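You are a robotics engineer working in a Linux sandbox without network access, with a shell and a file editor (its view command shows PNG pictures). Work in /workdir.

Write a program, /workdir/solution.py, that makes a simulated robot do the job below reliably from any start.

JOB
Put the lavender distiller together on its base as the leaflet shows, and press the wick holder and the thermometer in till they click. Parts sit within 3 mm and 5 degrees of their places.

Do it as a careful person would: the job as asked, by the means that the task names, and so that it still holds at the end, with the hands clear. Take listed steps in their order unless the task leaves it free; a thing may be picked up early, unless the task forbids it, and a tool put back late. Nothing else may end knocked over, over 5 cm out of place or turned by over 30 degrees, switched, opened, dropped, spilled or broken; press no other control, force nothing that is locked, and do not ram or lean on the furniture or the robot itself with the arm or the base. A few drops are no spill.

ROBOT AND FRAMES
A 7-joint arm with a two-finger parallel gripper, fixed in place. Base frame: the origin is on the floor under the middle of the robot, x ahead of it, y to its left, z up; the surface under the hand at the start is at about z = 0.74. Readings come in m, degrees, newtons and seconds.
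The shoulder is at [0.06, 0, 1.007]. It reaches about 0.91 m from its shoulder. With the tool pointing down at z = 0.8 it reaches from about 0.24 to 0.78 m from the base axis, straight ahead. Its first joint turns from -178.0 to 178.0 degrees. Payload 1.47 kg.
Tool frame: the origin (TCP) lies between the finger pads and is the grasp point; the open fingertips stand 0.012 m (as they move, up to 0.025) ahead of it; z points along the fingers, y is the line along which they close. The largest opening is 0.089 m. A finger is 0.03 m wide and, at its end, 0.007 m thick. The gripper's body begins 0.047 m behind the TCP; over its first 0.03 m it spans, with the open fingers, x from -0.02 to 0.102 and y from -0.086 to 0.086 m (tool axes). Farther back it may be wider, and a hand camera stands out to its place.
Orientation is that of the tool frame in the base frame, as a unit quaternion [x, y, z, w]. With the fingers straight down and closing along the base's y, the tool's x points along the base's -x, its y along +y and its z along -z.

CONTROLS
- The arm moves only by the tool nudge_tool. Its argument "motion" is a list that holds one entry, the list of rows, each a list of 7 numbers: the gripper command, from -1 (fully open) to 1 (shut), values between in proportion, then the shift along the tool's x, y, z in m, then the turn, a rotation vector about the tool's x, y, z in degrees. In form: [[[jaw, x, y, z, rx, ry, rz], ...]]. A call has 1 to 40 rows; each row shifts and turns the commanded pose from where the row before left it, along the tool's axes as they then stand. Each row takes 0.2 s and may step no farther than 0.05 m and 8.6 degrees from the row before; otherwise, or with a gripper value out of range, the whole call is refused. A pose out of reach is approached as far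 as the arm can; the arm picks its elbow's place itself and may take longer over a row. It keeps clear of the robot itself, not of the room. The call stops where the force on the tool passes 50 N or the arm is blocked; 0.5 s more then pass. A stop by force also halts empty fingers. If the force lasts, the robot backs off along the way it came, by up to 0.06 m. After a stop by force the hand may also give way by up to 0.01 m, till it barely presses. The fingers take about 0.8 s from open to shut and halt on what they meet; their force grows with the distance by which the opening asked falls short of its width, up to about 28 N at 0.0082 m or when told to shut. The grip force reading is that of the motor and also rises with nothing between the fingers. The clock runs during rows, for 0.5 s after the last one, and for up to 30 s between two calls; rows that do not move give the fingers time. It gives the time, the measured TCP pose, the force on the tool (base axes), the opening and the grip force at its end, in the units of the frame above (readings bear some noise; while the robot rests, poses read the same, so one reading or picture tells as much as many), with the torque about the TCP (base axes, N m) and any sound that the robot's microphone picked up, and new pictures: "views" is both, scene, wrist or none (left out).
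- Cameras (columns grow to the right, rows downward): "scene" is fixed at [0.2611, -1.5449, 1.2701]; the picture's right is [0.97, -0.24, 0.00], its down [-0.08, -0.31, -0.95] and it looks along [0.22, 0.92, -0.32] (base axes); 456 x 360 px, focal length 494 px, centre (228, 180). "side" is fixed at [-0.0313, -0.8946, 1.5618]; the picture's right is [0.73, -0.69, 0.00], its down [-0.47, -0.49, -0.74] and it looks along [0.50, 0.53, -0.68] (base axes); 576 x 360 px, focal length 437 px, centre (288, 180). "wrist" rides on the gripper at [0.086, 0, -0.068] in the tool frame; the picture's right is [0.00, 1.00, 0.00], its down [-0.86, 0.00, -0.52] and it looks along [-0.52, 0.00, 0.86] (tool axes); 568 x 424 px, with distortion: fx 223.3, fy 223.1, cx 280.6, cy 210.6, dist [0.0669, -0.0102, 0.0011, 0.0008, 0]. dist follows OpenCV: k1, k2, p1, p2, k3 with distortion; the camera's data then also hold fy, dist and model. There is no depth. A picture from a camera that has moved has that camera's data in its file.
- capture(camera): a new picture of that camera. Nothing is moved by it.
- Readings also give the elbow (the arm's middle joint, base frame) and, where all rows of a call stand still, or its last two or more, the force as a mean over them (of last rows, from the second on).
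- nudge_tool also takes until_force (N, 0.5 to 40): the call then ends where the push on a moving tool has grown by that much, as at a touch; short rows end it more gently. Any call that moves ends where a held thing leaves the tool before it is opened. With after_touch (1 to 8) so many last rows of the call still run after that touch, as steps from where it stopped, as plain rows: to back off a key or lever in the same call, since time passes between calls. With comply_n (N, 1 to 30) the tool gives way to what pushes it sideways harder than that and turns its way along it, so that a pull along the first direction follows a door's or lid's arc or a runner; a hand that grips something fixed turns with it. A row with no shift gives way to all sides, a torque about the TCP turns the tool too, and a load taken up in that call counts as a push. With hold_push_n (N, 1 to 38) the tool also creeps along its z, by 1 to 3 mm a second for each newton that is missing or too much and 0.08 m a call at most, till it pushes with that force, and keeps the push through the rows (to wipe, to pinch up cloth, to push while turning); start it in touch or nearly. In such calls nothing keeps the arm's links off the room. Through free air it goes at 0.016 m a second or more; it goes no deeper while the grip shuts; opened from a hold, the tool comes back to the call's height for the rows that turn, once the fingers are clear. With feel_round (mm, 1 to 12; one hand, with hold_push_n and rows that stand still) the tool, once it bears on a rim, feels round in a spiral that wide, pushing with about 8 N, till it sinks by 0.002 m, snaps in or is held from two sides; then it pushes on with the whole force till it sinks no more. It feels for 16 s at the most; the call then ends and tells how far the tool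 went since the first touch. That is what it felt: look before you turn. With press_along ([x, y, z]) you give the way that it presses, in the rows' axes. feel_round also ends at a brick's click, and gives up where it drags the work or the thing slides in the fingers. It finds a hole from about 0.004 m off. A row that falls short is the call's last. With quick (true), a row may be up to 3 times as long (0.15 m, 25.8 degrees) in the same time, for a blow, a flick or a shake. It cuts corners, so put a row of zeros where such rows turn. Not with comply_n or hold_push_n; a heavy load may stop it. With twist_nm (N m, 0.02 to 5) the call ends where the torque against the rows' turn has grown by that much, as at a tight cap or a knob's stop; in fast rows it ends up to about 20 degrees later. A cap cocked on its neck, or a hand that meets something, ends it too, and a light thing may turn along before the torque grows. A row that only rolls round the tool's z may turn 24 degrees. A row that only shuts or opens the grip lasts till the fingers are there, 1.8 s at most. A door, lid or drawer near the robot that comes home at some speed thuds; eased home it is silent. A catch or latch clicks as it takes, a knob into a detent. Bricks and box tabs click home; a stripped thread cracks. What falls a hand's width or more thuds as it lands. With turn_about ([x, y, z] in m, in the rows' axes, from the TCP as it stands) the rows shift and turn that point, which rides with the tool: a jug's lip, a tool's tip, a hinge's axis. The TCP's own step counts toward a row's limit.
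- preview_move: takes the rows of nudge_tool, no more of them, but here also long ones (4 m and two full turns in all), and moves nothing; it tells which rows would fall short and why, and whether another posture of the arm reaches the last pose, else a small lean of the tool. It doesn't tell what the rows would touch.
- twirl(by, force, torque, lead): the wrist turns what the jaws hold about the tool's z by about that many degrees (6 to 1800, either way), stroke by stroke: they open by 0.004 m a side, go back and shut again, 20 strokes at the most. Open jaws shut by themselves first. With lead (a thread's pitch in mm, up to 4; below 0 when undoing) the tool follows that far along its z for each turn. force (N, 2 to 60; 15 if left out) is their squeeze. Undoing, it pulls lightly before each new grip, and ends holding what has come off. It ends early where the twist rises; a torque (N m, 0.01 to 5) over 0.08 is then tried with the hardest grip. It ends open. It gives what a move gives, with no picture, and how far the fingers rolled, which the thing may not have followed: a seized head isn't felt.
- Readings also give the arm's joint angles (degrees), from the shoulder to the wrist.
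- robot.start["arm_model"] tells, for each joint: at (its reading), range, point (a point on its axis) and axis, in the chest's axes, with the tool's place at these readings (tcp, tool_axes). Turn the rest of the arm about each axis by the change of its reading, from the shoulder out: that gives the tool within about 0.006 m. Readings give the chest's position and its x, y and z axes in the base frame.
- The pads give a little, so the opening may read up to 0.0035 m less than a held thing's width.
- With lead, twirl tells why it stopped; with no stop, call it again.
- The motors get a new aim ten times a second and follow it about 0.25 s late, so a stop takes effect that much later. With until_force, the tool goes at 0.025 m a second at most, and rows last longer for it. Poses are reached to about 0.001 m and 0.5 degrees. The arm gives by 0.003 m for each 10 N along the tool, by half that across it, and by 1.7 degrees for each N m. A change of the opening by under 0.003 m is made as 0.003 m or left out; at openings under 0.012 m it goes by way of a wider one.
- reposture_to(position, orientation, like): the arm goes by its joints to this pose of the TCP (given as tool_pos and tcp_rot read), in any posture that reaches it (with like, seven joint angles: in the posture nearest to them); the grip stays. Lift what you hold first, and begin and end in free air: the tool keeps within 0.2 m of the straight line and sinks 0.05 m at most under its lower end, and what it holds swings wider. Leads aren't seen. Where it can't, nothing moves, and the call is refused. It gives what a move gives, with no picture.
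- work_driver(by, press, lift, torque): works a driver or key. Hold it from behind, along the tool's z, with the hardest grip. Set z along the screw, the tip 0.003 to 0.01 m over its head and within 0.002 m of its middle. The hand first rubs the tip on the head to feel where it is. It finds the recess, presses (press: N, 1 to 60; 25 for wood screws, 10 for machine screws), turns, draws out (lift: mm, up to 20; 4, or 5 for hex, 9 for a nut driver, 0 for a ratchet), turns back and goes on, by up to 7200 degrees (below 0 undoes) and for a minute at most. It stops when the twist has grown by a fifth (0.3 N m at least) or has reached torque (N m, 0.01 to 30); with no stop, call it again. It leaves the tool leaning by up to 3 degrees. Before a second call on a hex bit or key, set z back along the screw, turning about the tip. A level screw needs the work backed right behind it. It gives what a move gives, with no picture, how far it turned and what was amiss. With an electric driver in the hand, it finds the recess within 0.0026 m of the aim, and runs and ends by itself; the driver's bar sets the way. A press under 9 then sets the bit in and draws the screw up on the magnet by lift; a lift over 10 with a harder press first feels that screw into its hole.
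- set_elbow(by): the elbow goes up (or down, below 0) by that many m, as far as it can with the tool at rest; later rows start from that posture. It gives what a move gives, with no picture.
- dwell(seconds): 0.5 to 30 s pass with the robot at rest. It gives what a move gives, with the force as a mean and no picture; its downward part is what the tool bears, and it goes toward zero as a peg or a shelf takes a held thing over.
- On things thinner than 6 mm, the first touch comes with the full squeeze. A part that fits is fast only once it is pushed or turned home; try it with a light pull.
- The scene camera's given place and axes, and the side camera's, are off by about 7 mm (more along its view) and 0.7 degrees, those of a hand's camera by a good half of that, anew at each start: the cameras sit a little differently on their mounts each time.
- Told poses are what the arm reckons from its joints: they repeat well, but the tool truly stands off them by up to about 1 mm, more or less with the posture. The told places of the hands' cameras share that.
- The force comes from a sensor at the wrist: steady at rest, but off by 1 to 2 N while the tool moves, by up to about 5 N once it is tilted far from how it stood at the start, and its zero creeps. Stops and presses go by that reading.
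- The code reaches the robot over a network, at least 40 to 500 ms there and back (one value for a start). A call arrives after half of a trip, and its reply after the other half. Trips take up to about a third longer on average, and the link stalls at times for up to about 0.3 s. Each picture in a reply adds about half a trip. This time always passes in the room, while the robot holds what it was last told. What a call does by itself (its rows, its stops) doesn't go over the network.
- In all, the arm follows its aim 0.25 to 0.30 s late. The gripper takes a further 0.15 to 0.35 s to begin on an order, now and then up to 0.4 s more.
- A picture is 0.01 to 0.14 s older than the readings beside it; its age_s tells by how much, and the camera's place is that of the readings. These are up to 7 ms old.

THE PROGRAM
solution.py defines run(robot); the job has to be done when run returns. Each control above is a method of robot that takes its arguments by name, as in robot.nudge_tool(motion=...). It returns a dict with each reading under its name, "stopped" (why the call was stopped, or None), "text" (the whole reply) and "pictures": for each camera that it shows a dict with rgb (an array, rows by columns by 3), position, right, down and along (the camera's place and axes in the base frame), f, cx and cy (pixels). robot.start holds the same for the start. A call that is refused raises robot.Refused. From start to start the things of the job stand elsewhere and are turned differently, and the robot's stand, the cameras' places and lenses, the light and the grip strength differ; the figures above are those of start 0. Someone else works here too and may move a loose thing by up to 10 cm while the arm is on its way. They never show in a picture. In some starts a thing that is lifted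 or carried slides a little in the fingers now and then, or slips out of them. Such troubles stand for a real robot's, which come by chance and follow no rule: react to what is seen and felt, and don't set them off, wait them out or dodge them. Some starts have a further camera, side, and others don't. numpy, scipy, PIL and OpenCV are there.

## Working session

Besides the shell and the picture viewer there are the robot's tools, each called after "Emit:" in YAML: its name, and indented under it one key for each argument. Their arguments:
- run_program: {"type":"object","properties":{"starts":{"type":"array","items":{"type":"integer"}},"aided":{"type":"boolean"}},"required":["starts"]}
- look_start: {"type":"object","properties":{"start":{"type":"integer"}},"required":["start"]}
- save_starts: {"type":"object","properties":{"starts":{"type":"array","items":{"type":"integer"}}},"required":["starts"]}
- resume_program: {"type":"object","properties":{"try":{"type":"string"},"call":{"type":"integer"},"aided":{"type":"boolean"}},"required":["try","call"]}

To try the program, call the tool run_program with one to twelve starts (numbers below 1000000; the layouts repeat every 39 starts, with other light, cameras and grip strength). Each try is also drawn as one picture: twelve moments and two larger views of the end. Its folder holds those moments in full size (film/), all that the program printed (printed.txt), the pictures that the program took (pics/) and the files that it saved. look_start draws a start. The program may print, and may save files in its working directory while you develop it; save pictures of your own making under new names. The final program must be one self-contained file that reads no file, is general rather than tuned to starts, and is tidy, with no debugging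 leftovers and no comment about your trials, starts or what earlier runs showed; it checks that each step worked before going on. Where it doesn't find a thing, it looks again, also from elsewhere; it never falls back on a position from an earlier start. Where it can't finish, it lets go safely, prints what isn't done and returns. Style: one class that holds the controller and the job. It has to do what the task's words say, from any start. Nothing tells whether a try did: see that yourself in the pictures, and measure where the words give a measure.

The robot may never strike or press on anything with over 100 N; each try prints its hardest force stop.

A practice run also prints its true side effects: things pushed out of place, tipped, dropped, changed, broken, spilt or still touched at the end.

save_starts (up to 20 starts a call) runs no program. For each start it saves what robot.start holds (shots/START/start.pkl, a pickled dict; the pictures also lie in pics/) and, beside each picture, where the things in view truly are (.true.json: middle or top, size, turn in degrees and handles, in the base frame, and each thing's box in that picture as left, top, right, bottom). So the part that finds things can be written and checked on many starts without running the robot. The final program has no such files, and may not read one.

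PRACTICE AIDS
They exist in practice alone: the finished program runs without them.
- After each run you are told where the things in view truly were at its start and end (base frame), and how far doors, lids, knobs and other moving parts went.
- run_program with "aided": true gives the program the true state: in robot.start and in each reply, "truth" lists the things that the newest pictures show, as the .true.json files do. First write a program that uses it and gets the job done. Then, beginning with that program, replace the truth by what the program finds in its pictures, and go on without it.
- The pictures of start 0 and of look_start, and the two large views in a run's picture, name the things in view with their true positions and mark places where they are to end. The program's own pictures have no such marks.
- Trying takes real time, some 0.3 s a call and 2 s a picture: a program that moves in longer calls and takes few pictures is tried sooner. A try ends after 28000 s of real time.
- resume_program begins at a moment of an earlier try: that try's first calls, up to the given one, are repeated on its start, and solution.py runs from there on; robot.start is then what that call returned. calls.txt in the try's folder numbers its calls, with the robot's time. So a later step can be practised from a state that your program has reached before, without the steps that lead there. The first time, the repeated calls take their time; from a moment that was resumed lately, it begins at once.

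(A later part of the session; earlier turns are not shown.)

```bash
cd /workdir; ls dev runs; wc -l dev/p*.py; grep -v refine runs/016_start26/notes.txt | cut -c1-220 | tail -60
```

```text
dev:
ba.pkl
ba.py
ba2.py
build.sh
cam.py
dbg.py
e1.py
ed.py
geo.py
he6.npy
kin.py
lay.py
m1.py
m2.py
m3.py
m4.py
measured_dims.txt
mv.py
p1_geo.py
p2_job.py
p3_arm.py
p4_see.py
p5_find.py
p6_do.py
t_col.py
t_col2.py
t_col3.py
t_dbg.py
t_drop.py
t_find.py
t_id.py
t_leaf.py
t_load.py
t_log.py
t_map.py
t_ov2.py
t_ov3.py
t_over.py
t_plan.py
t_q.py
t_sets.py
t_sweep.py
t_tr.py
t_truth.py
t_w.py
v1.py

runs:
002_start1
004_start0
005_start0
006_start0
007_start39
008_start0
009_start1
009_start4
009_start8
010_start12
010_start16
010_start19
010_start22
010_start38
011_start0
012_start22
012_start24
012_start7
013_start22
013_start7
014_start22
014_start7
015_start12
015_start22
015_start24
015_start38
016_start19
016_start24
016_start26
016_start35
016_start38
016_start61
  440 dev/p1_geo.py
  204 dev/p2_job.py
  267 dev/p3_arm.py
  183 dev/p4_see.py
  229 dev/p5_find.py
  309 dev/p6_do.py
 1632 total
46 sink burner [0.3 0.5 2.2] [0.0, -0.3, -0.2] [0.01, 0.03, 0.02]
51 placed burner free [1.1 0.9 1.5] tilt 0.6 q 0.60 true [-76.7  -0.1  16. ] tilt 0.0 seen [-75.6  -0.3  16. ]
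51 plan flask True cost 1.1 lean 16 [-11.  48.   0.  57.  -1.  59.   5.]
59 width flask 18.0 of 18.0
61 load flask moved [ 0.4  0.2 -0.1] q 0.47 alt [ 0.6  0.2 -0.7] [-0.1  0.1 -0. ] q 0.49  vs truth [-0.3  1.  -0.1] tilt 0.2/1.0
63 load flask moved [ 0.3 -0.2 -0.9] q 0.43 alt [ 0.5 -0.2 -2.2] [ 0.2 -0.1  0.1] q 0.53  vs truth [-0.   0.4 -0.7] tilt 0.6/1.0
65 sink flask [0.5 0.3 1.4] [-0.1, -0.4, 0.8] [0.06, -0.02, 0.03]
70 placed flask free [0.5 0.5 2. ] tilt 0.4 q 0.63 true [73.8 -0.3 16. ] tilt 0.0 seen [74.5  0.3 16. ]
78 identify wick holder 0.79 tilt 90 off 0; 0.64 tilt 63 off 153; 0.60 tilt 89 off 179;
78 plan wick holder False cost 2.1 lean 0 [ 78. -14.   0. 143.   0.  51.  12.]
83 identify wick holder 0.66 tilt 90 off 0; 0.53 tilt 140 off 128; 0.53 tilt 138 off 131;
85 width wick holder 18.0 of 18.0
87 load wick holder moved [ 0.2 -0.   0.5] q 0.45 alt [-0.2 -0.1  1.9] [-0.   2.6 -0. ] q 0.53  vs truth [-1.7  0.3  0.4] tilt 90.4/90.0
89 load wick holder moved [ 0.  -0.1  0.2] q 0.50 alt [-0.2 -0.1  2.1] [-0.   4.2  0.1] q 0.59  vs truth [-2.   0.6  1.5] tilt 90.4/90.0
91 sink wick holder [ 0.2  0.3 -1.2] [-0.2, -0.3, 0.6] [0.07, -0.05, 0.01]
96 identify wick holder 0.60 tilt 90 off 92; 0.41 tilt 62 off 94; 0.41 tilt 62 off 82;
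96 plan wick holder False cost 2.3 lean 66 [111.  45.   0.  80. -45. 106. 140.]
105 identify wick holder 0.66 tilt 89 off 91; 0.57 tilt 139 off 88; 0.56 tilt 62 off 90;
107 width wick holder 17.6 of 18.0
109 load wick holder moved [-0.   0.   0.1] q 0.35 alt [0.3 0.1 0. ] [ 0.   0.4 -0. ] q 0.37  vs truth [-0.6 -0.2  0.3] tilt 89.8/90.0
114 load wick holder moved [-0.   0.1  0.3] q 0.46 alt [-0.2  0.1 -0.4] [-0.1 -0.  -0. ] q 0.39  vs truth [-0.2 -0.3  0. ] tilt 0.1/1.0
116 sink wick holder [0.2 0.  0.1] [-0.2, -0.5, 0.8] [0.0, -0.02, 0.01]
121 identify wick holder 0.51 tilt 0 off 0; 0.35 tilt 63 off 63; 0.35 tilt 136 off 136;
121 plan wick holder True cost 2.0 lean 15 [ 87.  -0.   0. 134.   2.  31.  -5.]
126 identify wick holder 0.76 tilt 0 off 0; 0.58 tilt 179 off 179; 0.55 tilt 61 off 61;
128 width wick holder 18.0 of 18.0
130 load wick holder moved [-0.1 -0.1  0.3] q 0.54 alt [-0.7 -0.1  1.2] [ 0.  -0.1  0. ] q 0.57  vs truth [-1.3 -0.5  0.7] tilt 0.1/0.0
133 load wick holder moved [-0.3  0.  -0.5] q 0.36 alt [ 0.3  0.  -1.6] [-0.   0.1 -0. ] q 0.43  vs truth [-1.1 -0.   1.3] tilt 0.2/0.0
135 sink wick holder [0.2 0.  0.8] [-0.4, -0.1, 0.5] [0.01, -0.05, 0.0]
136 press wick holder 10 [0.2 0.  0. ]  z 0.8134 [-0.5, -0.2, 0.9] true z [[0.778, 0.801], [0.75, 0.802]]
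143 sink None [0.1 0.2 1.6] [-0.6, -0.3, 1.2] [0.02, -0.05, 0.0]
144 press None 26 [0.1 0.1 0. ] snap z 0.8224 [-2.4, -1.6, 16.8] true z [[0.777, 0.8], [0.75, 0.802]]
147 placed wick holder free [-0.2 -0.3 -0.4] tilt 2.9 q 0.62 true [-76.7  -0.3  36.9] tilt 0.0 seen [-76.1  -0.1  37. ]
157 identify funnel 0.90 tilt 0 off 0; 0.59 tilt 51 off 51; 0.57 tilt 53 off 53;
157 plan funnel True cost 1.3 lean 0 [63. 31.  0. 86. -0. 64. -2.]
164 width funnel 33.2 of 34.0
## funnel: the funnel slipped out of the fingers
174 found funnel 3684 e 1.9 q 0.73 vs truth [ 0.  -1.2  0.8] ang 0
183 identify funnel 0.89 tilt 179 off 0; 0.51 tilt 59 off 120; 0.49 tilt 60 off 119;
## funnel: the funnel cannot be taken as it seems to lie
193 found funnel 3253 e 2.0 q 0.66 vs truth [ 0.2 -1.2  0.7] ang 0
202 identify funnel 0.90 tilt 179 off 0; 0.49 tilt 59 off 120; 0.49 tilt 60 off 119;
## funnel: the funnel cannot be taken as it seems to lie
212 found funnel 3157 e 1.9 q 0.71 vs truth [ 0.2 -1.3  0.8] ang 0
221 identify funnel 0.91 tilt 179 off 0; 0.51 tilt 58 off 121; 0.50 tilt 60 off 119;
## funnel: the funnel cannot be taken as it seems to lie
231 found funnel 3250 e 1.9 q 0.69 vs truth [ 0.1 -1.   0.8] ang 0
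240 identify funnel 0.90 tilt 179 off 0; 0.51 tilt 60 off 119; 0.50 tilt 58 off 121;
## funnel: the funnel cannot be taken as it seems to lie
250 found funnel 3206 e 1.9 q 0.70 vs truth [-0.1 -1.1  0.8] ang 0
259 identify funnel 0.88 tilt 179 off 0; 0.50 tilt 60 off 119; 0.49 tilt 58 off 121;
## funnel: the funnel cannot be taken as it seems to lie
269 found funnel 3185 e 1.9 q 0.72 vs truth [ 0.2 -1.1  0.8] ang 0
278 identify funnel 0.89 tilt 179 off 0; 0.50 tilt 61 off 118; 0.49 tilt 59 off 120;
## funnel: the funnel cannot be taken as it seems to lie
288 found funnel 3291 e 2.0 q 0.73 vs truth [ 0.1 -1.1  0.8] ang 0
297 identify funnel 0.90 tilt 179 off 0; 0.49 tilt 61 off 118; 0.49 tilt 60 off 119;
## DBG ABORT the funnel cannot be taken as it seems to lie
## Not done: funnel, pot, stand, sieve, bucket, column, worm, basket, lid, helmet, swan neck, thermometer
## calls 298 pics 93 real 543 cpu 94 sim 549.1 eye [-1.1  1.4  4.4] [ 0.2 -0.1  0.1]
```

```bash
cd /workdir/dev; cat p1_geo.py p2_job.py
```

```text
"""Assembles the lavender distiller on its base, in the order of the leaflet."""

from functools import lru_cache
from itertools import product
from types import SimpleNamespace

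import cv2
import numpy as np
from numpy.linalg import inv, norm
from scipy.spatial import ConvexHull, cKDTree
from scipy.spatial.transform import Rotation

MM = 0.001
TABLE = 0.74
OPEN = 0.089
HEADROOM = 0.118
UP = np.array([0.0, 0.0, 1.0])
DOWN = np.diag([-1.0, 1.0, -1.0, 1.0])


# ---------------------------------------------------------------- poses

def unit(v):
    return v / np.maximum(norm(v, axis=-1, keepdims=True), 1e-12)


def pose(position=(0, 0, 0), axes=np.eye(3)):
    T = np.eye(4)
    T[:3, :3], T[:3, 3] = axes, position
    return T


def turn(axis, degrees):
    return pose(axes=Rotation.from_euler(axis, degrees, degrees=True).as_matrix())


def shifted(T, shift):
    T = np.array(T)
    T[..., :3, 3] += shift
    return T


def raised(T, height):
    return shifted(T, np.multiply.outer(height, UP))


def apply(T, points):
    return points @ T[:3, :3].T + T[:3, 3]


def swung(T, pivot, shift, rotvec):
    """T turned about the point pivot, then shifted."""
    R = Rotation.from_rotvec(rotvec).as_matrix()
    return pose(pivot + shift - R @ pivot, R) @ T


def angle(a, b):
    return np.degrees(np.arctan2(norm(np.cross(a, b)), a @ b))


def heading(v):
    return np.degrees(np.arctan2(v[..., 1], v[..., 0]))


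def polar(radius, degrees, z=0.0):
    return np.array([radius * np.cos(np.radians(degrees)), radius * np.sin(np.radians(degrees)), z])


def spaced(a, b, step):
    """Midpoints of equal pieces of at most about step between a and b."""
    n = max(1, round(norm(np.subtract(b, a)) / step))
    return np.add(a, np.multiply.outer((np.arange(n) + 0.5) / n, np.subtract(b, a)))


# ---------------------------------------------------------------- solids (given in mm)

# The shades that each material shows: three tints, relative to the table's, and the spread of each.
SHADES = {
    'table': [(0, 0, 0, .025, .02, .12), (-.03, -.02, -.45, .04, .03, .3)],
    'wood': [(.41, -.19, -.43, .03, .05, .15), (.43, -.36, -.77, .05, .14, .25)],
    'slate': [(.13, .18, -.56, .03, .03, .2), (.06, .15, -1.03, .1, .08, .4)],
    'copper': [(.48, -.25, -.39, .15, .12, .3), (.68, -1.05, -1.25, .2, .22, .25), (.68, -.6, -.6, .12, .18, .3),
               (1.15, -.55, -1.5, .2, .3, .35)],
    'brass': [(.27, -.33, -.3, .09, .13, .33), (.5, -1.15, -1.12, .16, .28, .25), (.4, -.69, -.35, .06, .18, .3)],
    'iron': [(-.05, -.08, -1.4, .17, .11, .35), (.19, .08, -1, .08, .06, .25)],
    'steel': [(.14, .05, -.33, .05, .035, .3), (.16, .13, .02, .04, .05, .18), (.04, .02, -.35, .04, .03, .3)],
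    'white': [(.19, .09, .11, .04, .03, .25)],
    'violet': [(.26, .45, -.35, .06, .12, .3), (.12, .17, -.15, .05, .06, .2)],
    'glass': [(.08, .08, -.05, .03, .04, .15)],
}
MATERIALS = list(SHADES)


def lathe(profile, at=(0, 0, 0), sharp=np.inf):
    """A turned solid. The profile runs from below over the outside to the top: 'material r,z r,z ...'.

    Its edges show in pictures up to the distance sharp.
    """
    points, stuff, current = [], [], None
    for word in profile.split():
        if word in MATERIALS:
            current = MATERIALS.index(word)
        else:
            points.append([float(x) * MM for x in word.split(',')])
            stuff.append(current)
    return SimpleNamespace(kind='lathe', points=np.array(points), stuff=np.array(stuff[1:]),
                           frame=pose(np.multiply(at, MM)), sharp=sharp * MM)


def block(material, low, high, lean=0):
    return SimpleNamespace(kind='block', points=np.array([low, high]) * MM,
                           stuff=np.array([MATERIALS.index(material)]), frame=turn('y', lean), sharp=np.inf)


def tube(material, radius, *path):
    """A round bar along a path, kept as a chain of balls."""
    path = np.array(path) * MM
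    chain = np.vstack([spaced(a, b, 0.7 * radius * MM) for a, b in zip(path, path[1:])])
    return SimpleNamespace(kind='tube', points=chain, radius=radius * MM,
                           stuff=np.array([MATERIALS.index(material)]), frame=np.eye(4), sharp=np.inf)


def thirds(radius, x=0):
    return [polar(radius, a) + [x, 0, 0] for a in (90, 210, 330)]


def legs(radius, x, low, high):
    return [tube('iron', 3, p + UP * (low + 2), p + UP * high) for p in thirds(radius, x)]


SHAPES = {
    'leaflet': [block('white', (0, -211, 0), (3, 211, 305), lean=30)],
    'base': [block('wood', (-144.5, -74.5, 0), (144.5, 74.5, 15.5)),
             lathe('iron 39.6,64.7 49.7,64.7 49.7,71.7 39.6,71.7 39.6,64.7', (-75, 0, 0)),
             lathe('brass 26.8,15.8 26.8,20.4 23.8,20.4 23.8,15.8', (-75, 0, 0)),
             lathe('brass 23,15.8 23,20.8 19.6,20.8 19.6,15.8', (75, 0, 0)),
             *[lathe('brass 8.4,15.8 8.4,27.8 5.1,27.8 5.1,15.8', p) for p in thirds(43, 75)],
             *legs(44.7, -75, 16, 65)],
    'rack': [block('slate', (-107.2, -19.8, 0), (107.2, 19.8, 20))],
    'cradle': [block('slate', (-92.8, -15.6, 0), (92.8, 15.6, 6)), block('slate', (-88, -13, 6), (-62, 13, 78)),
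               block('slate', (62, -13, 6), (88, 13, 18))],
    'burner': [lathe('brass 0,0 21.6,0 21.6,16 9,20.3 9,28.9 5.8,28.9 5.8,18.5 0,18.5')],
    'flask': [lathe('violet 18,8.5 18,25.4'), lathe('glass 0,0 17.7,0 17.7,30 9,42 9,56 0,56', sharp=170)],
    'wick holder': [lathe('steel 0,0 4.7,0 4.7,8.3 9,8.3 9,17.6 2.9,17.6 2.9,23 0,23')],
    'funnel': [lathe('steel 0,0 4.1,0 4.1,11 8,11 17,24 17,31.2 15.3,31.2 15.3,26 7,14 0,14')],
    'pot': [lathe('copper 0,0 36,0 36,4 48.9,11 56.5,23 55.2,39.5 53,51 41.4,61.6 27.6,69 27.6,73 '
                  'brass 27.6,85 25,85 25,73 copper 19.5,73 19.5,66 0,5')],
    'stand': [lathe('iron 35.8,92 47.6,92 47.6,101.9 35.8,101.9 35.8,92'), *legs(42.8, 0, 0, 93)],
    'sieve': [lathe('steel 0,0 23.8,0 23.8,2.3 5.2,2.3 5.2,21 0,21')],
    'bucket': [lathe('copper 0,0 34.5,0 34.5,5 41.6,5 41.6,77.6 39,77.6 39,5.5 5,5.5 5,0'),
               lathe('brass 41.6,15 42.4,17 41.6,19', sharp=0),
               lathe('brass 41.6,68.5 42.4,70.5 41.6,72.5', sharp=0)],
    'column': [lathe('brass 15,0 23.3,0 23.3,8.5 27.6,8.5 27.6,12.3 copper 25.5,12.3 25.5,56 28,56 28,59.8 '
                     'brass 28,71.9 25.1,71.9 25.1,59 copper 20.3,59 20.3,12 15,12')],
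    'worm': [lathe('copper 0,0 3.5,0 3.5,18 brass 13.2,18 13.2,21.2 0,21.2'),
             lathe('copper 4.4,74 4.4,98 brass 10.3,98 10.3,115 7.9,115 7.9,101 0,101'),
             tube('copper', 3.2, *[polar(23.9, 134 + 36 * (z - 50), z) for z in np.arange(30, 73, 0.25)])],
    'basket': [lathe('violet 0,0 18.3,0 18.3,36.5 steel 23.6,36.5 23.6,38.4 18.9,38.4 violet 5.2,38.4 '
                     'steel 5.2,55.9 0,55.9')],
    'lid': [lathe('brass 11.2,0 37.3,0 37.3,5.5 42.9,5.5 42.9,8.8 16,8.8 16,21.7 11.2,21.7 11.2,0')],
    'helmet': [lathe('brass 0,0 23.2,0 23.2,8.7 27.5,8.7 27.5,12.6 copper 26.2,12.6 34.4,21.2 38.2,27 34.9,40.5 '
                     '25.5,46.8 10.4,53 brass 10.4,69.7 8,69.7 8,56 0,56')],
    'swan neck': [tube('copper', 4.8, (-75, 0, 84), (-74.5, 0, 90), (-70, 0, 97.5), (-63, 0, 101), (-34, 0, 101),
                       (-28, 0, 98), (67, 0, 51.5), (73, 0, 46.5), (75, 0, 40), (75, 0, 35)),
                  lathe('brass 0,60 4.8,60 4.8,84', (-75, 0, 0)), lathe('brass 0,0 4.8,0 4.8,35', (75, 0, 0)),
                  lathe('brass 0,65.5 6.9,65.5 6.9,90 4.4,90 4.4,79 0,79', (25.5, 0, 0))],
    'thermometer': [lathe('steel 0,0 3.6,0 3.6,10 copper 6.2,10 6.2,16.3 white 6.2,51.5 0,51.5')],
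}


def hit(solid, origin, rays):
    """For rays from one origin, in the solid's frame: the parameter of the first hit and its material."""
    with np.errstate(all='ignore'):
        if solid.kind == 'block':
            a, b = (solid.points[:, None] - origin) / rays
            enter, leave = np.minimum(a, b).max(1), np.maximum(a, b).min(1)
            t = np.where((enter <= leave) & (enter > 0), enter, np.inf)[:, None]
        elif solid.kind == 'tube':
            balls, length = solid.points - origin, norm(rays, axis=1)[:, None]
            along = rays @ balls.T / length
            t = (along - np.sqrt(solid.radius ** 2 - (balls ** 2).sum(1) + along ** 2)) / length
            t = np.where(t > 0, t, np.inf).min(1, keepdims=True)
        else:
            (r, z), (dr, dz) = solid.points[:-1].T, np.diff(solid.points, axis=0).T
            dz = np.where(np.abs(dz) < 2e-5, 2e-5, dz)
            r0, r1 = r + dr / dz * (origin[2] - z), dr / dz * rays[:, 2:]
            a = (rays[:, :2] ** 2).sum(1)[:, None] - r1 ** 2
            b = (rays[:, :2] @ origin[:2])[:, None] - r0 * r1
            root = np.sqrt(b * b - a * (origin[:2] @ origin[:2] - r0 ** 2))
            t = np.full(a.shape, np.inf)
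            for s in ((-b - root) / a, (-b + root) / a):
                share = (origin[2] + s * rays[:, 2:] - z) / dz
                t = np.where((share >= 0) & (share <= 1) & (s > 0) & (s < t), s, t)
    return t.min(1), solid.stuff[t.argmin(1)]


def cast(solids, T, origin, rays):
    """First hits of rays on a thing that stands at T, and their materials. Glass counts as far behind all else."""
    first, stuff = np.full(len(rays), np.inf), np.zeros(len(rays), int)
    for solid in solids:
        back = inv(T @ solid.frame)
        t, material = hit(solid, apply(back, origin), rays @ back[:3, :3].T)
        t += 100 * (material == MATERIALS.index('glass'))
        first, stuff = np.minimum(t, first), np.where(t < first, material, stuff)
    return first, stuff


def outline(solid, eye, step):
    """Points, tangents and normals of the creases and contours that a solid shows to the eye."""
    points, pieces = solid.points, []
    if solid.kind == 'tube':
        along = unit(np.gradient(points, axis=0))
        side = unit(np.cross(along, points - eye))
        pieces = [(points + s * solid.radius * side, along, s * side) for s in (-1, 1)]
    elif solid.kind == 'block':
        for k, axis in enumerate(np.eye(3)):
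            for signs in ((-1, -1), (-1, 1), (1, -1), (1, 1)):
                out = np.roll((0, *signs), k)
                start = np.where(out > 0, points[1], points[0])
                line = spaced(start, start + axis * (points[1] - points[0]), 2 * step)
                pieces.append((line, axis + 0 * line, unit(out) + 0 * line))
    else:
        faces = unit(np.diff(points, axis=0)[:, ::-1] * [1, -1])
        distance, bearing = max(norm(eye[:2]), 1e-9), np.arctan2(eye[1], eye[0])
        for k, (r, z) in enumerate(points):
            a, b = max(k - 1, 0), min(k, len(faces) - 1)
            phi = np.linspace(0, 2 * np.pi, int(2 * np.pi * r / step), endpoint=False)
            front = [faces[j, 0] * (distance * np.cos(phi - bearing) - r) + faces[j, 1] * (eye[2] - z) > 0
                     for j in (a, b)]
            crease = a == b or faces[a] @ faces[b] < 0.8 or solid.stuff[a] != solid.stuff[b]
            phi = phi[(front[0] | front[1]) if crease else (front[0] ^ front[1])]
            radial, out = np.column_stack([np.cos(phi), np.sin(phi), 0 * phi]), unit(faces[a] + faces[b])
            pieces.append((radial * r + UP * z, np.cross(UP, radial), radial * out[0] + UP * out[1]))
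        for a, b, (nr, nz) in zip(points, points[1:], faces):
            cosine = (a[0] - nz / nr * (eye[2] - a[1])) / distance if nr > 1e-3 else 1
            if abs(cosine) < 1:
                for sign in (-1, 1):
                    plane = np.array([polar(1, np.degrees(bearing + sign * np.arccos(cosine))), UP])
                    line = spaced(a, b, step) @ plane
                    pieces.append((line, unit(b - a) @ plane + 0 * line, [nr, nz] @ plane + 0 * line))
    return [np.vstack(column) for column in zip(*pieces)]


def skin(solid, step):
    """Points on a solid's surface, in its thing's frame, and their materials."""
    points, pieces = solid.points, []
    if solid.kind == 'tube':
        along = unit(np.gradient(points, axis=0))
        side = unit(np.cross(along, [0.05, 1, 0]))
        ring = [points + solid.radius * (np.cos(a) * side + np.sin(a) * np.cross(along, side))
                for a in np.arange(8) * np.pi / 4]
        pieces = [(np.stack(ring, 1)[::max(1, int(step / solid.radius))].reshape(-1, 3), solid.stuff[0])]
    elif solid.kind == 'block':
        ticks = [np.linspace(a, b, 2 + int((b - a) / step)) for a, b in points.T]
        grid = np.stack(np.meshgrid(*ticks), -1).reshape(-1, 3)
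        pieces = [(grid[((grid == points[0]) | (grid == points[1])).any(1)], solid.stuff[0])]
    else:
        for a, b, stuff in zip(points, points[1:], solid.stuff):
            for r, z in np.linspace(a, b, 2 + int(norm(b - a) / step)):
                phi = np.linspace(0, 2 * np.pi, 1 + int(2 * np.pi * r / step), endpoint=False)
                pieces.append((np.column_stack([r * np.cos(phi), r * np.sin(phi), z + 0 * phi]), stuff))
    return (apply(solid.frame, np.vstack([p for p, _ in pieces])),
            np.concatenate([np.full(len(p), stuff) for p, stuff in pieces]))


@lru_cache(None)
def cloud(name, step=0.003):
    return np.vstack([skin(solid, step)[0] for solid in SHAPES[name]])


@lru_cache(None)
def samples(name):
    """Some points spread at random over the lower part of a thing, and their materials."""
    points, stuff = [np.concatenate(column) for column in zip(*[skin(solid, 0.003) for solid in SHAPES[name]])]
    chosen = np.random.default_rng(0).permutation(np.flatnonzero(points[:, 2] < HEADROOM))[:150]
    return points[chosen], stuff[chosen]


@lru_cache(None)
def middle(name):
    return (cloud(name).min(0) + cloud(name).max(0)) / 2


@lru_cache(None)
def extent(name):
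    return norm(cloud(name) - middle(name), axis=1).max()


def grounded(name, T):
    """The pose T, shifted so that the thing has its middle over the origin and its lowest point at no height."""
    return shifted(T, [*-apply(T, middle(name))[:2], -apply(T, cloud(name))[:, 2].min()])


@lru_cache(None)
def rests(name):
    """The ways in which a part can lie on a flat top, upright first."""
    points = cloud(name)
    section = np.column_stack([norm(points[:, :2], axis=1), points[:, 2]])
    section = np.vstack([section, section * [-1, 1]])
    hull, weight, tilts = ConvexHull(section), np.array([0, points[:, 2].mean()]), {0}
    for (i, j), (nr, nz, _) in zip(hull.simplices, hull.equations):
        edge, tilt = section[j] - section[i], abs(round(np.degrees(np.arctan2(nr, -nz))))
        if tilt > 20 and (nr > 0 or tilt == 180) and -0.1 < (weight - section[i]) @ edge / (edge @ edge) < 1.1:
            tilts.add(tilt)
    ways = {'stand': [np.eye(4), turn('y', 77) @ turn('z', -30), turn('y', 180)],
            'swan neck': [np.eye(4), turn('x', 88), turn('x', -88)]}.get(name, [turn('y', a) for a in sorted(tilts)])
    return [grounded(name, T) for T in ways]


# ---------------------------------------------------------------- the hand (tool frame)

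def tip(width):
    """How far the fingertips stand ahead of the TCP at an opening."""
< truncated lines 314-356 >
...t it cannot show."""
    depth = np.maximum(points[..., 2], 1e-4)
    x, y = np.clip(points[..., 0] / depth, -1.7, 1.7), np.clip(points[..., 1] / depth, -1.4, 1.4)
    k1, k2, p1, p2, k3 = lens.dist
    r = x * x + y * y
    gain = 1 + r * (k1 + r * (k2 + r * k3))
    return np.stack([lens.f[0] * (x * gain + 2 * p1 * x * y + p2 * (r + 2 * x * x)) + lens.centre[0],
                     lens.f[1] * (y * gain + p1 * (r + 2 * y * y) + 2 * p2 * x * y) + lens.centre[1]], -1)


def make_lens(picture):
    f, centre = (picture['f'], picture.get('fy', picture['f'])), (picture['cx'], picture['cy'])
    dist = [float(k) for k in picture.get('dist', np.zeros(5))]
    rows, columns = picture['rgb'].shape[:2]
    pixels = np.stack(np.meshgrid(np.arange(columns), np.arange(rows)), -1).astype(float)
    matrix = np.array([[f[0], 0, centre[0]], [0, f[1], centre[1]], [0, 0, 1]])
    flat = cv2.undistortPoints(pixels.reshape(-1, 1, 2), matrix, np.array(dist)).reshape(rows, columns, 2)
    return SimpleNamespace(f=f, centre=centre, dist=dist, size=np.array([columns, rows]),
                           rays=np.dstack([flat, np.ones((rows, columns))]))


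def camera_pose(picture):
    axes = np.column_stack([picture['right'], picture['down'], picture['along']])
    return pose(picture['position'], Rotation.from_matrix(axes).as_matrix())


def cover(lens, point_sets, margin):
    """Mask of the pixels that convex bodies cover, each given by points in the camera's frame."""
    mask = np.zeros(lens.size[::-1], np.uint8)
    for points in point_sets:
        if (points[:, 2] > 0.01).any():
            pixels = project(lens, points[points[:, 2] > 0.01])
            cv2.fillConvexPoly(mask, cv2.convexHull(np.round(pixels).astype(np.int32)), 1)
    return grown(mask, margin)


def pixel_index(lens, pixels):
    """Rows and columns for looking pixels up; those outside the picture fall on its border."""
    cells = np.clip(pixels + 0.5, 0, lens.size - 1).astype(int)
    return cells[..., 1], cells[..., 0]


def tints(rgb):
    """Per pixel: log red over green, log blue over green, and log brightness."""
    logs = np.log(cv2.GaussianBlur(rgb.astype(np.float32), (0, 0), 0.6) + 12)
    return np.dstack([logs[..., 0] - logs[..., 1], logs[..., 2] - logs[..., 1], logs.mean(2)])


def greenish(tint):
    red, blue, light = np.moveaxis(tint, 2, 0)
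    return (red < -0.04) & (blue < 0.08) & (red + blue < -0.19) & (light > 4.0)


def beliefs(tint):
    """Per pixel and material: the log of how likely the pixel shows it, kept off zero."""
    tint = tint.reshape(-1, 3)
    density = np.array([np.mean([np.exp(-0.5 * (((tint - shade[:3]) / shade[3:]) ** 2).sum(1)) / shade[3:].prod()
                                 for shade in np.float32(shades)], 0) for shades in SHADES.values()]).T
    return np.log(density / (density.sum(1, keepdims=True) + 0.5) + 0.03)


def clearance(mask):
    """The distance of each pixel from the nearest one of the mask."""
    return cv2.distanceTransform(np.uint8(~mask), cv2.DIST_L2, 5)


def grown(mask, margin):
    return cv2.dilate(mask.astype(np.uint8), np.ones((2 * margin + 1,) * 2, np.uint8)) > 0


def find_edges(image, pixels, normals, reach):
    """Offset along each normal to the likeliest edge within reach pixels, and a weight for its strength."""
    steps = np.arange(-reach - 1, reach + 1.01, 0.5)
    profile = 0
    for side in (-1, 0, 1):
        at = ((pixels + side * normals[:, ::-1] * [1, -1])[:, None] + steps[:, None] * normals[:, None]).astype('f4')
        profile = profile + cv2.remap(image, at[..., 0], at[..., 1], cv2.INTER_CUBIC,
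                                      borderMode=cv2.BORDER_REPLICATE) / 3
    slope, steps = norm(profile[:, 2:] - profile[:, :-2], axis=2), steps[2:-2]
    before, at, after = slope[:, :-2], slope[:, 1:-1], slope[:, 2:]
    merit = ((at >= before) & (at > after)) * np.minimum(at, 3) * np.exp(-0.5 * (steps / (0.6 * reach)) ** 2)
    best = np.arange(len(merit)), merit.argmax(1)
    bend = np.minimum(before[best] - 2 * at[best] + after[best], -1e-6)
    offset = steps[best[1]] + np.clip(0.25 * (before[best] - after[best]) / bend, -0.5, 0.5)
    return offset, (merit[best] > 0) * np.clip((at[best] - 0.3) / 1.2, 0, 1)


# ---------------------------------------------------------------- the job (mm, in the base's frame)

def step(x, z, rims, *guides, click=None):
    """A part's place, the heights above it at which the part may catch on a rim, and the openings that guide it.

    A guide is another part, a point of that part, and the point of this part that belongs over it.
    """
    return SimpleNamespace(place=pose(np.array([x, 0, z]) * MM), rims=np.multiply(rims, MM), click=click,
                           guides=[(on, np.multiply(at, MM), np.multiply(own, MM)) for on, at, own in guides])


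def onto(name, x=0, z=0):
    return name, (x, 0, z), (0, 0, 0)


def snap_fit(pushes, face, gap):
    """The pushes (N) that a part takes while held, and the face and the gap for the fingertips to press it by."""
    return SimpleNamespace(pushes=pushes, face=face * MM, gap=gap * MM)


STEPS = {
    'burner': step(-75, 16, [5], onto('base', x=-75)),
    'flask': step(75, 16, [5], onto('base', x=75)),
    'wick holder': step(-75, 37, [8.5], onto('burner', z=29), click=snap_fit((), 17.6, 10)),
    'funnel': step(75, 60, [11], onto('flask', z=56)),
    'pot': step(-75, 66, [6], onto('base', x=-75)),
    'stand': step(75, 16, [12], onto('base', x=75)),
    'sieve': step(-75, 138.7, [12], onto('pot', z=85)),
    'bucket': step(75, 112, [5], onto('stand', z=102)),
    'column': step(-75, 142, [9], onto('pot', z=85)),
    'worm': step(75, 99, [18], onto('bucket', z=8)),
    'basket': step(-75, 166, [12, 50], onto('column', z=72)),
    'lid': step(75, 184.3, [5.5, 30], onto('worm', z=115)),
    'helmet': step(-75, 205.2, [9], onto('column', z=72)),
    'swan neck': step(0, 200.2, [14], ('helmet', (0, 0, 70), (-75, 0, 0)), ('worm', (0, 0, 115), (75, 0, 0))),
    'thermometer': step(25.5, 280.5, [10], onto('swan neck', x=25.5, z=90), click=snap_fit((18, 26), 51.5, 0)),
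}
FIXTURES = ('leaflet', 'base', 'rack', 'cradle')
SMALL = ('flask', 'funnel', 'sieve', 'wick holder', 'thermometer')
TINY = ('wick holder',)
IN_HOLDER = {'thermometer': 10 * MM, 'swan neck': 6 * MM}
SYMMETRY = {'stand': 3, 'swan neck': 1, 'base': 1, 'rack': 2, 'cradle': 1, 'leaflet': 1}
TOP_HEAVY = ('worm', 'funnel', 'thermometer', 'swan neck')
TAKING, SNUG, LEAVING = 0.014, 0.007, 0.006
STRIDES = np.array([40, 40, 45, 45, 60, 60, 100])
FEELING = [polar(r * MM, 360 * k / n + 10 * r) for r, n in ((0, 1), (1.2, 6), (2.4, 9), (3.8, 12)) for k in range(n)]
SPINS = np.array([turn('z', a) for a in range(0, 360, 15)])


@lru_cache(None)
def stances(name):
    """The poses in which a thing may be found around the origin, in groups that differ by a turn of under 180."""
    ways, groups = [grounded(name, np.eye(4))] if name in FIXTURES else rests(name), []
    for T in (raised(ways[0], IN_HOLDER.get(name, 0)), *ways[1:]):
        span = 360 / SYMMETRY.get(name, 360) if abs(T[2, 2]) > 0.99 else 360
        turns = np.arange(0, span, min(np.degrees(0.008 / extent(name)), 20))
        groups += np.array_split(np.array([turn('z', a) @ T for a in turns]), 1 + (span > 180))
    return groups


def zone(width, low, high, frame=np.eye(4), pitches=(-90, *range(-72, 73, 8), 90), cost=0.0, rolls=False, extra=()):
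    """A stretch of a part that the fingers may take: its width, and its ends along the z of its frame.

    A style of holding it is the tool's pitch, and how far aside and how deep the stretch lies between the pads.
    """
    anchor = max((low + high) / 2, high - 9)
    frame = frame @ pose(UP * anchor * MM)
    return SimpleNamespace(width=width * MM, line=(np.arange(low, high, 0.5) - anchor) * MM, cost=cost,
                           styles=[*product(pitches, (0, -4, 4, -7, 7, -10, 10), (2.5, 4, 6, 9, 12, 18)), *extra],
                           frames=frame @ SPINS if rolls else SPINS @ frame)


def belly(width, low, high):
    """Grips from any side on a wide stretch of a part, for when it has fallen over."""
    middle_ = pose(UP * (low + high) / 2 * MM)
    return SimpleNamespace(width=width * MM, line=spaced(low - high, high - low, 1) / 2 * MM, cost=2.5, frames=SPINS @ middle_,
                           styles=list(product(range(-180, 180, 15), (0, -8, 8), (4, 11))))


def wall(inner, outer, low, high):
    """Grips across the rim of a hollow part. The inner finger bears with both its edges, evenly about the axis."""
    for side, pitch, under in product((-1, 1), range(-40, 41, 8), (6, 12, 18)):
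        cos, sin, _ = polar(1, abs(pitch))
        front, back = -max(under - (high - low), 0) * sin / cos, -(under * sin + 30) / cos
        width = outer - np.sqrt(inner ** 2 - ((front - back) / 2) ** 2)
        ahead, below = (front + back) / 2 + 15 * cos, min((high - low) / 2, 9) - under - 15 * sin
        style = pitch, -np.sign(pitch) * (ahead * cos - below * sin), -(ahead * sin + below * cos)
        if under + 30 * sin < 34 * cos:
            yield zone(width, low, high, pose((0, side * (outer - width / 2) * MM, 0)), (), extra=[style])


def slantwise(name, slant):
    """A grip right across a lying part, with the fingers closing at a slant to its section."""
    frame = turn('x', slant) @ turn('y', 90)
    points = apply(inv(frame), cloud(name))
    a, b = [points[np.abs(points[:, 1] - end(points[:, 1])) < 0.0002].mean(0) for end in (np.min, np.max)]
    stretch = zone((b - a)[1] / MM, -3, 3, frame @ pose((a + b) / 2 * [1, 1, 0]), range(-24, 25, 12), cost=2)
    stretch.styles = [style for style in stretch.styles if abs(style[1]) < 8]
    return stretch


ZONES = {
    'burner': [zone(18, 21, 29), belly(43.2, 0, 16)],
    'flask': [zone(18, 43, 56), belly(35.6, 0, 30)],
    'wick holder': [zone(18, 8.3, 17.6, extra=[(68, -2.3, 2.2), (-22, -7.5, 3.8)]), belly(18, 8.3, 17.6),
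                    *[slantwise('wick holder', slant) for slant in (-68, -48, -27, 27, 48, 68, 90)]],
    'funnel': [zone(34, 24, 31.2), belly(34, 24, 31.2)],
    'pot': [zone(55.2, 70, 85), belly(55.2, 70, 85)],
    'stand': [*wall(35.1, 47.6, 92, 102), zone(10, 35.8, 47.6, pose(UP * 97 * MM) @ turn('x', 90), [0], cost=3)],
    'sieve': [zone(12, 3, 21), belly(47.6, -1, 3.3)],
    'bucket': [*wall(39, 41.9, 30, 77.6), zone(77.6, 20, 34.5, pose(UP * 38.8 * MM) @ turn('x', 90), [0], cost=3)],
    'column': [zone(56, 56, 72), belly(55.2, 6, 14)],
    'worm': [zone(20.6, 98, 115), zone(54.2, 32, 62, pitches=[-90, -70, 70, 90])],
    'basket': [zone(12, 39, 56), belly(36.6, 0, 30)],
    'lid': [zone(32, 9, 21.7), belly(74.6, 0, 5.5)],
    'helmet': [zone(20.8, 53, 69.7), belly(76, 24, 31)],
    'swan neck': [zone(9.6, -14, 9, pose((-5 * MM, 0, 86.7 * MM)) @ turn('y', -64), range(-144, 145, 8), rolls=True)],
    'thermometer': [zone(12.4, 22, 51.5)],
}


@lru_cache(None)
def grasps(name):
    """All ways to hold a part. Each has the tool's pose in the part's frame for every spin about the axis."""
    found = []
    for stretch in ZONES[name]:
        fingers = finger_boxes(stretch.width + 0.003, stretch.width + 0.012)
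        for pitch, aside, deep in np.multiply(stretch.styles, (1, MM, MM)):
            x, z = aside + stretch.line * np.sin(np.radians(pitch)), deep + stretch.line * np.cos(np.radians(pitch))
            z = z[(np.abs(x) < 0.014) & (z > 0.0007)]
            tools = stretch.frames @ turn('y', -pitch) @ DOWN @ pose((-aside, 0, deep - tip(stretch.width)))
            if len(z) >= 8 and box_gap(fingers[[0, 1, 3, 4]], apply(inv(tools[0]), cloud(name))) > 0.0009:
                cost = stretch.cost + 16 / min(len(z), 32) + (aside / 0.012) ** 2 + 0.005 / z.max()
                found.append(SimpleNamespace(cost=cost, tools=tools, width=stretch.width, depth=z.max()))
    return found


def lean_cost(name, tools, opening):
    """The cost of the tools' lean. The fingers have to close level, except on the swan neck's tube."""
    lean, slope = np.degrees(np.arccos(np.clip(-tools[:, 2, 2], -1, 1))), np.abs(tools[:, 2, 1])
    lowest = tools[:, 2, 3] + tools[:, 2, 2] * tip(opening) - np.abs(tools[:, 2, :2]) @ [0.015, opening / 2 + 0.007]
    fit = (slope < (0.25 if name == 'stand' else 0.14)) | (name == 'swan neck')
    return np.where(fit & (lean < 75) & (lowest > TABLE), (lean / 30) ** 2 + slope ** 2, np.inf)


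def gate(name, tool):
    """The pose through which the hand comes to a grip and leaves it: fingers under a tube go in along themselves."""
    return tool @ pose(UP * -0.028 * (name == 'swan neck' and abs(tool[2, 1]) > 0.14))


# ---------------------------------------------------------------- heights above the floor, seen from above

CELL, CORNER, CELLS = 0.002, np.array([-0.4, -1.15]), np.array([760, 1150])
VOXEL = np.array([0.004, 0.004, 0.008])


def cells(points, size=1):
    index = np.clip(((points[..., :2] - CORNER) / (CELL * size)).astype(int), 0, CELLS // size - 1)
    return index[..., 0], index[..., 1]


def disc(radius):
    return cv2.getStructuringElement(cv2.MORPH_ELLIPSE, (2 * radius + 1,) * 2)


def height_maps(points, lowest=TABLE):
    """The tops of the points, widened by what fingers, hand and arm each have to keep from them."""
    top = np.full(CELLS, lowest, np.float32)
    np.maximum.at(top, cells(points), points[:, 2])
    near = cv2.dilate(top, disc(7))
    return SimpleNamespace(tight=cv2.dilate(top, np.ones((3, 3))), near=near,
                           loose=np.maximum(cv2.dilate(near, disc(6)), TABLE + HEADROOM),
                           arm=cv2.dilate(near, np.ones((41, 41))))


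def depth_in(heights, poses, points):
    """For each pose: how far each of the points lies under the heights."""
    world = np.swapaxes(poses[:, :3, :3] @ points.T + poses[:, :3, 3:], 1, 2)
    return heights[cells(world)] - world[..., 2]


def table_top(pictures):
    """The cells, five times as coarse, that the green table covers within the arm's reach."""
    points = np.stack([*np.meshgrid(*map(np.arange, CELLS // 5), indexing='ij'), np.zeros(CELLS // 5)], -1)
    points, votes = (points + 0.5) * 5 * CELL * [1, 1, 0] + [*CORNER, TABLE], 0
    for picture in pictures:
        lens, vote = make_lens(picture), np.where(greenish(tints(picture['rgb'])), 3, -2)
        vote[[0, -1]] = vote[:, [0, -1]] = 0
        votes = votes + vote[pixel_index(lens, project(lens, apply(inv(camera_pose(picture)), points)))]
    green = cv2.morphologyEx(np.uint8((votes > 0) & (norm(points[..., :2], axis=2) < 1.2)), cv2.MORPH_OPEN, disc(1))
    patches, top = cv2.findContours(green, cv2.RETR_EXTERNAL, cv2.CHAIN_APPROX_SIMPLE)[0], np.zeros_like(green)
    if patches:
        cv2.fillConvexPoly(top, cv2.convexHull(max(patches, key=cv2.contourArea)), 1)
    return top > 0


class Trouble(Exception):
    """A step did not work out, and may be tried again."""


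class Lost(Exception):
    """The job cannot go on."""
```

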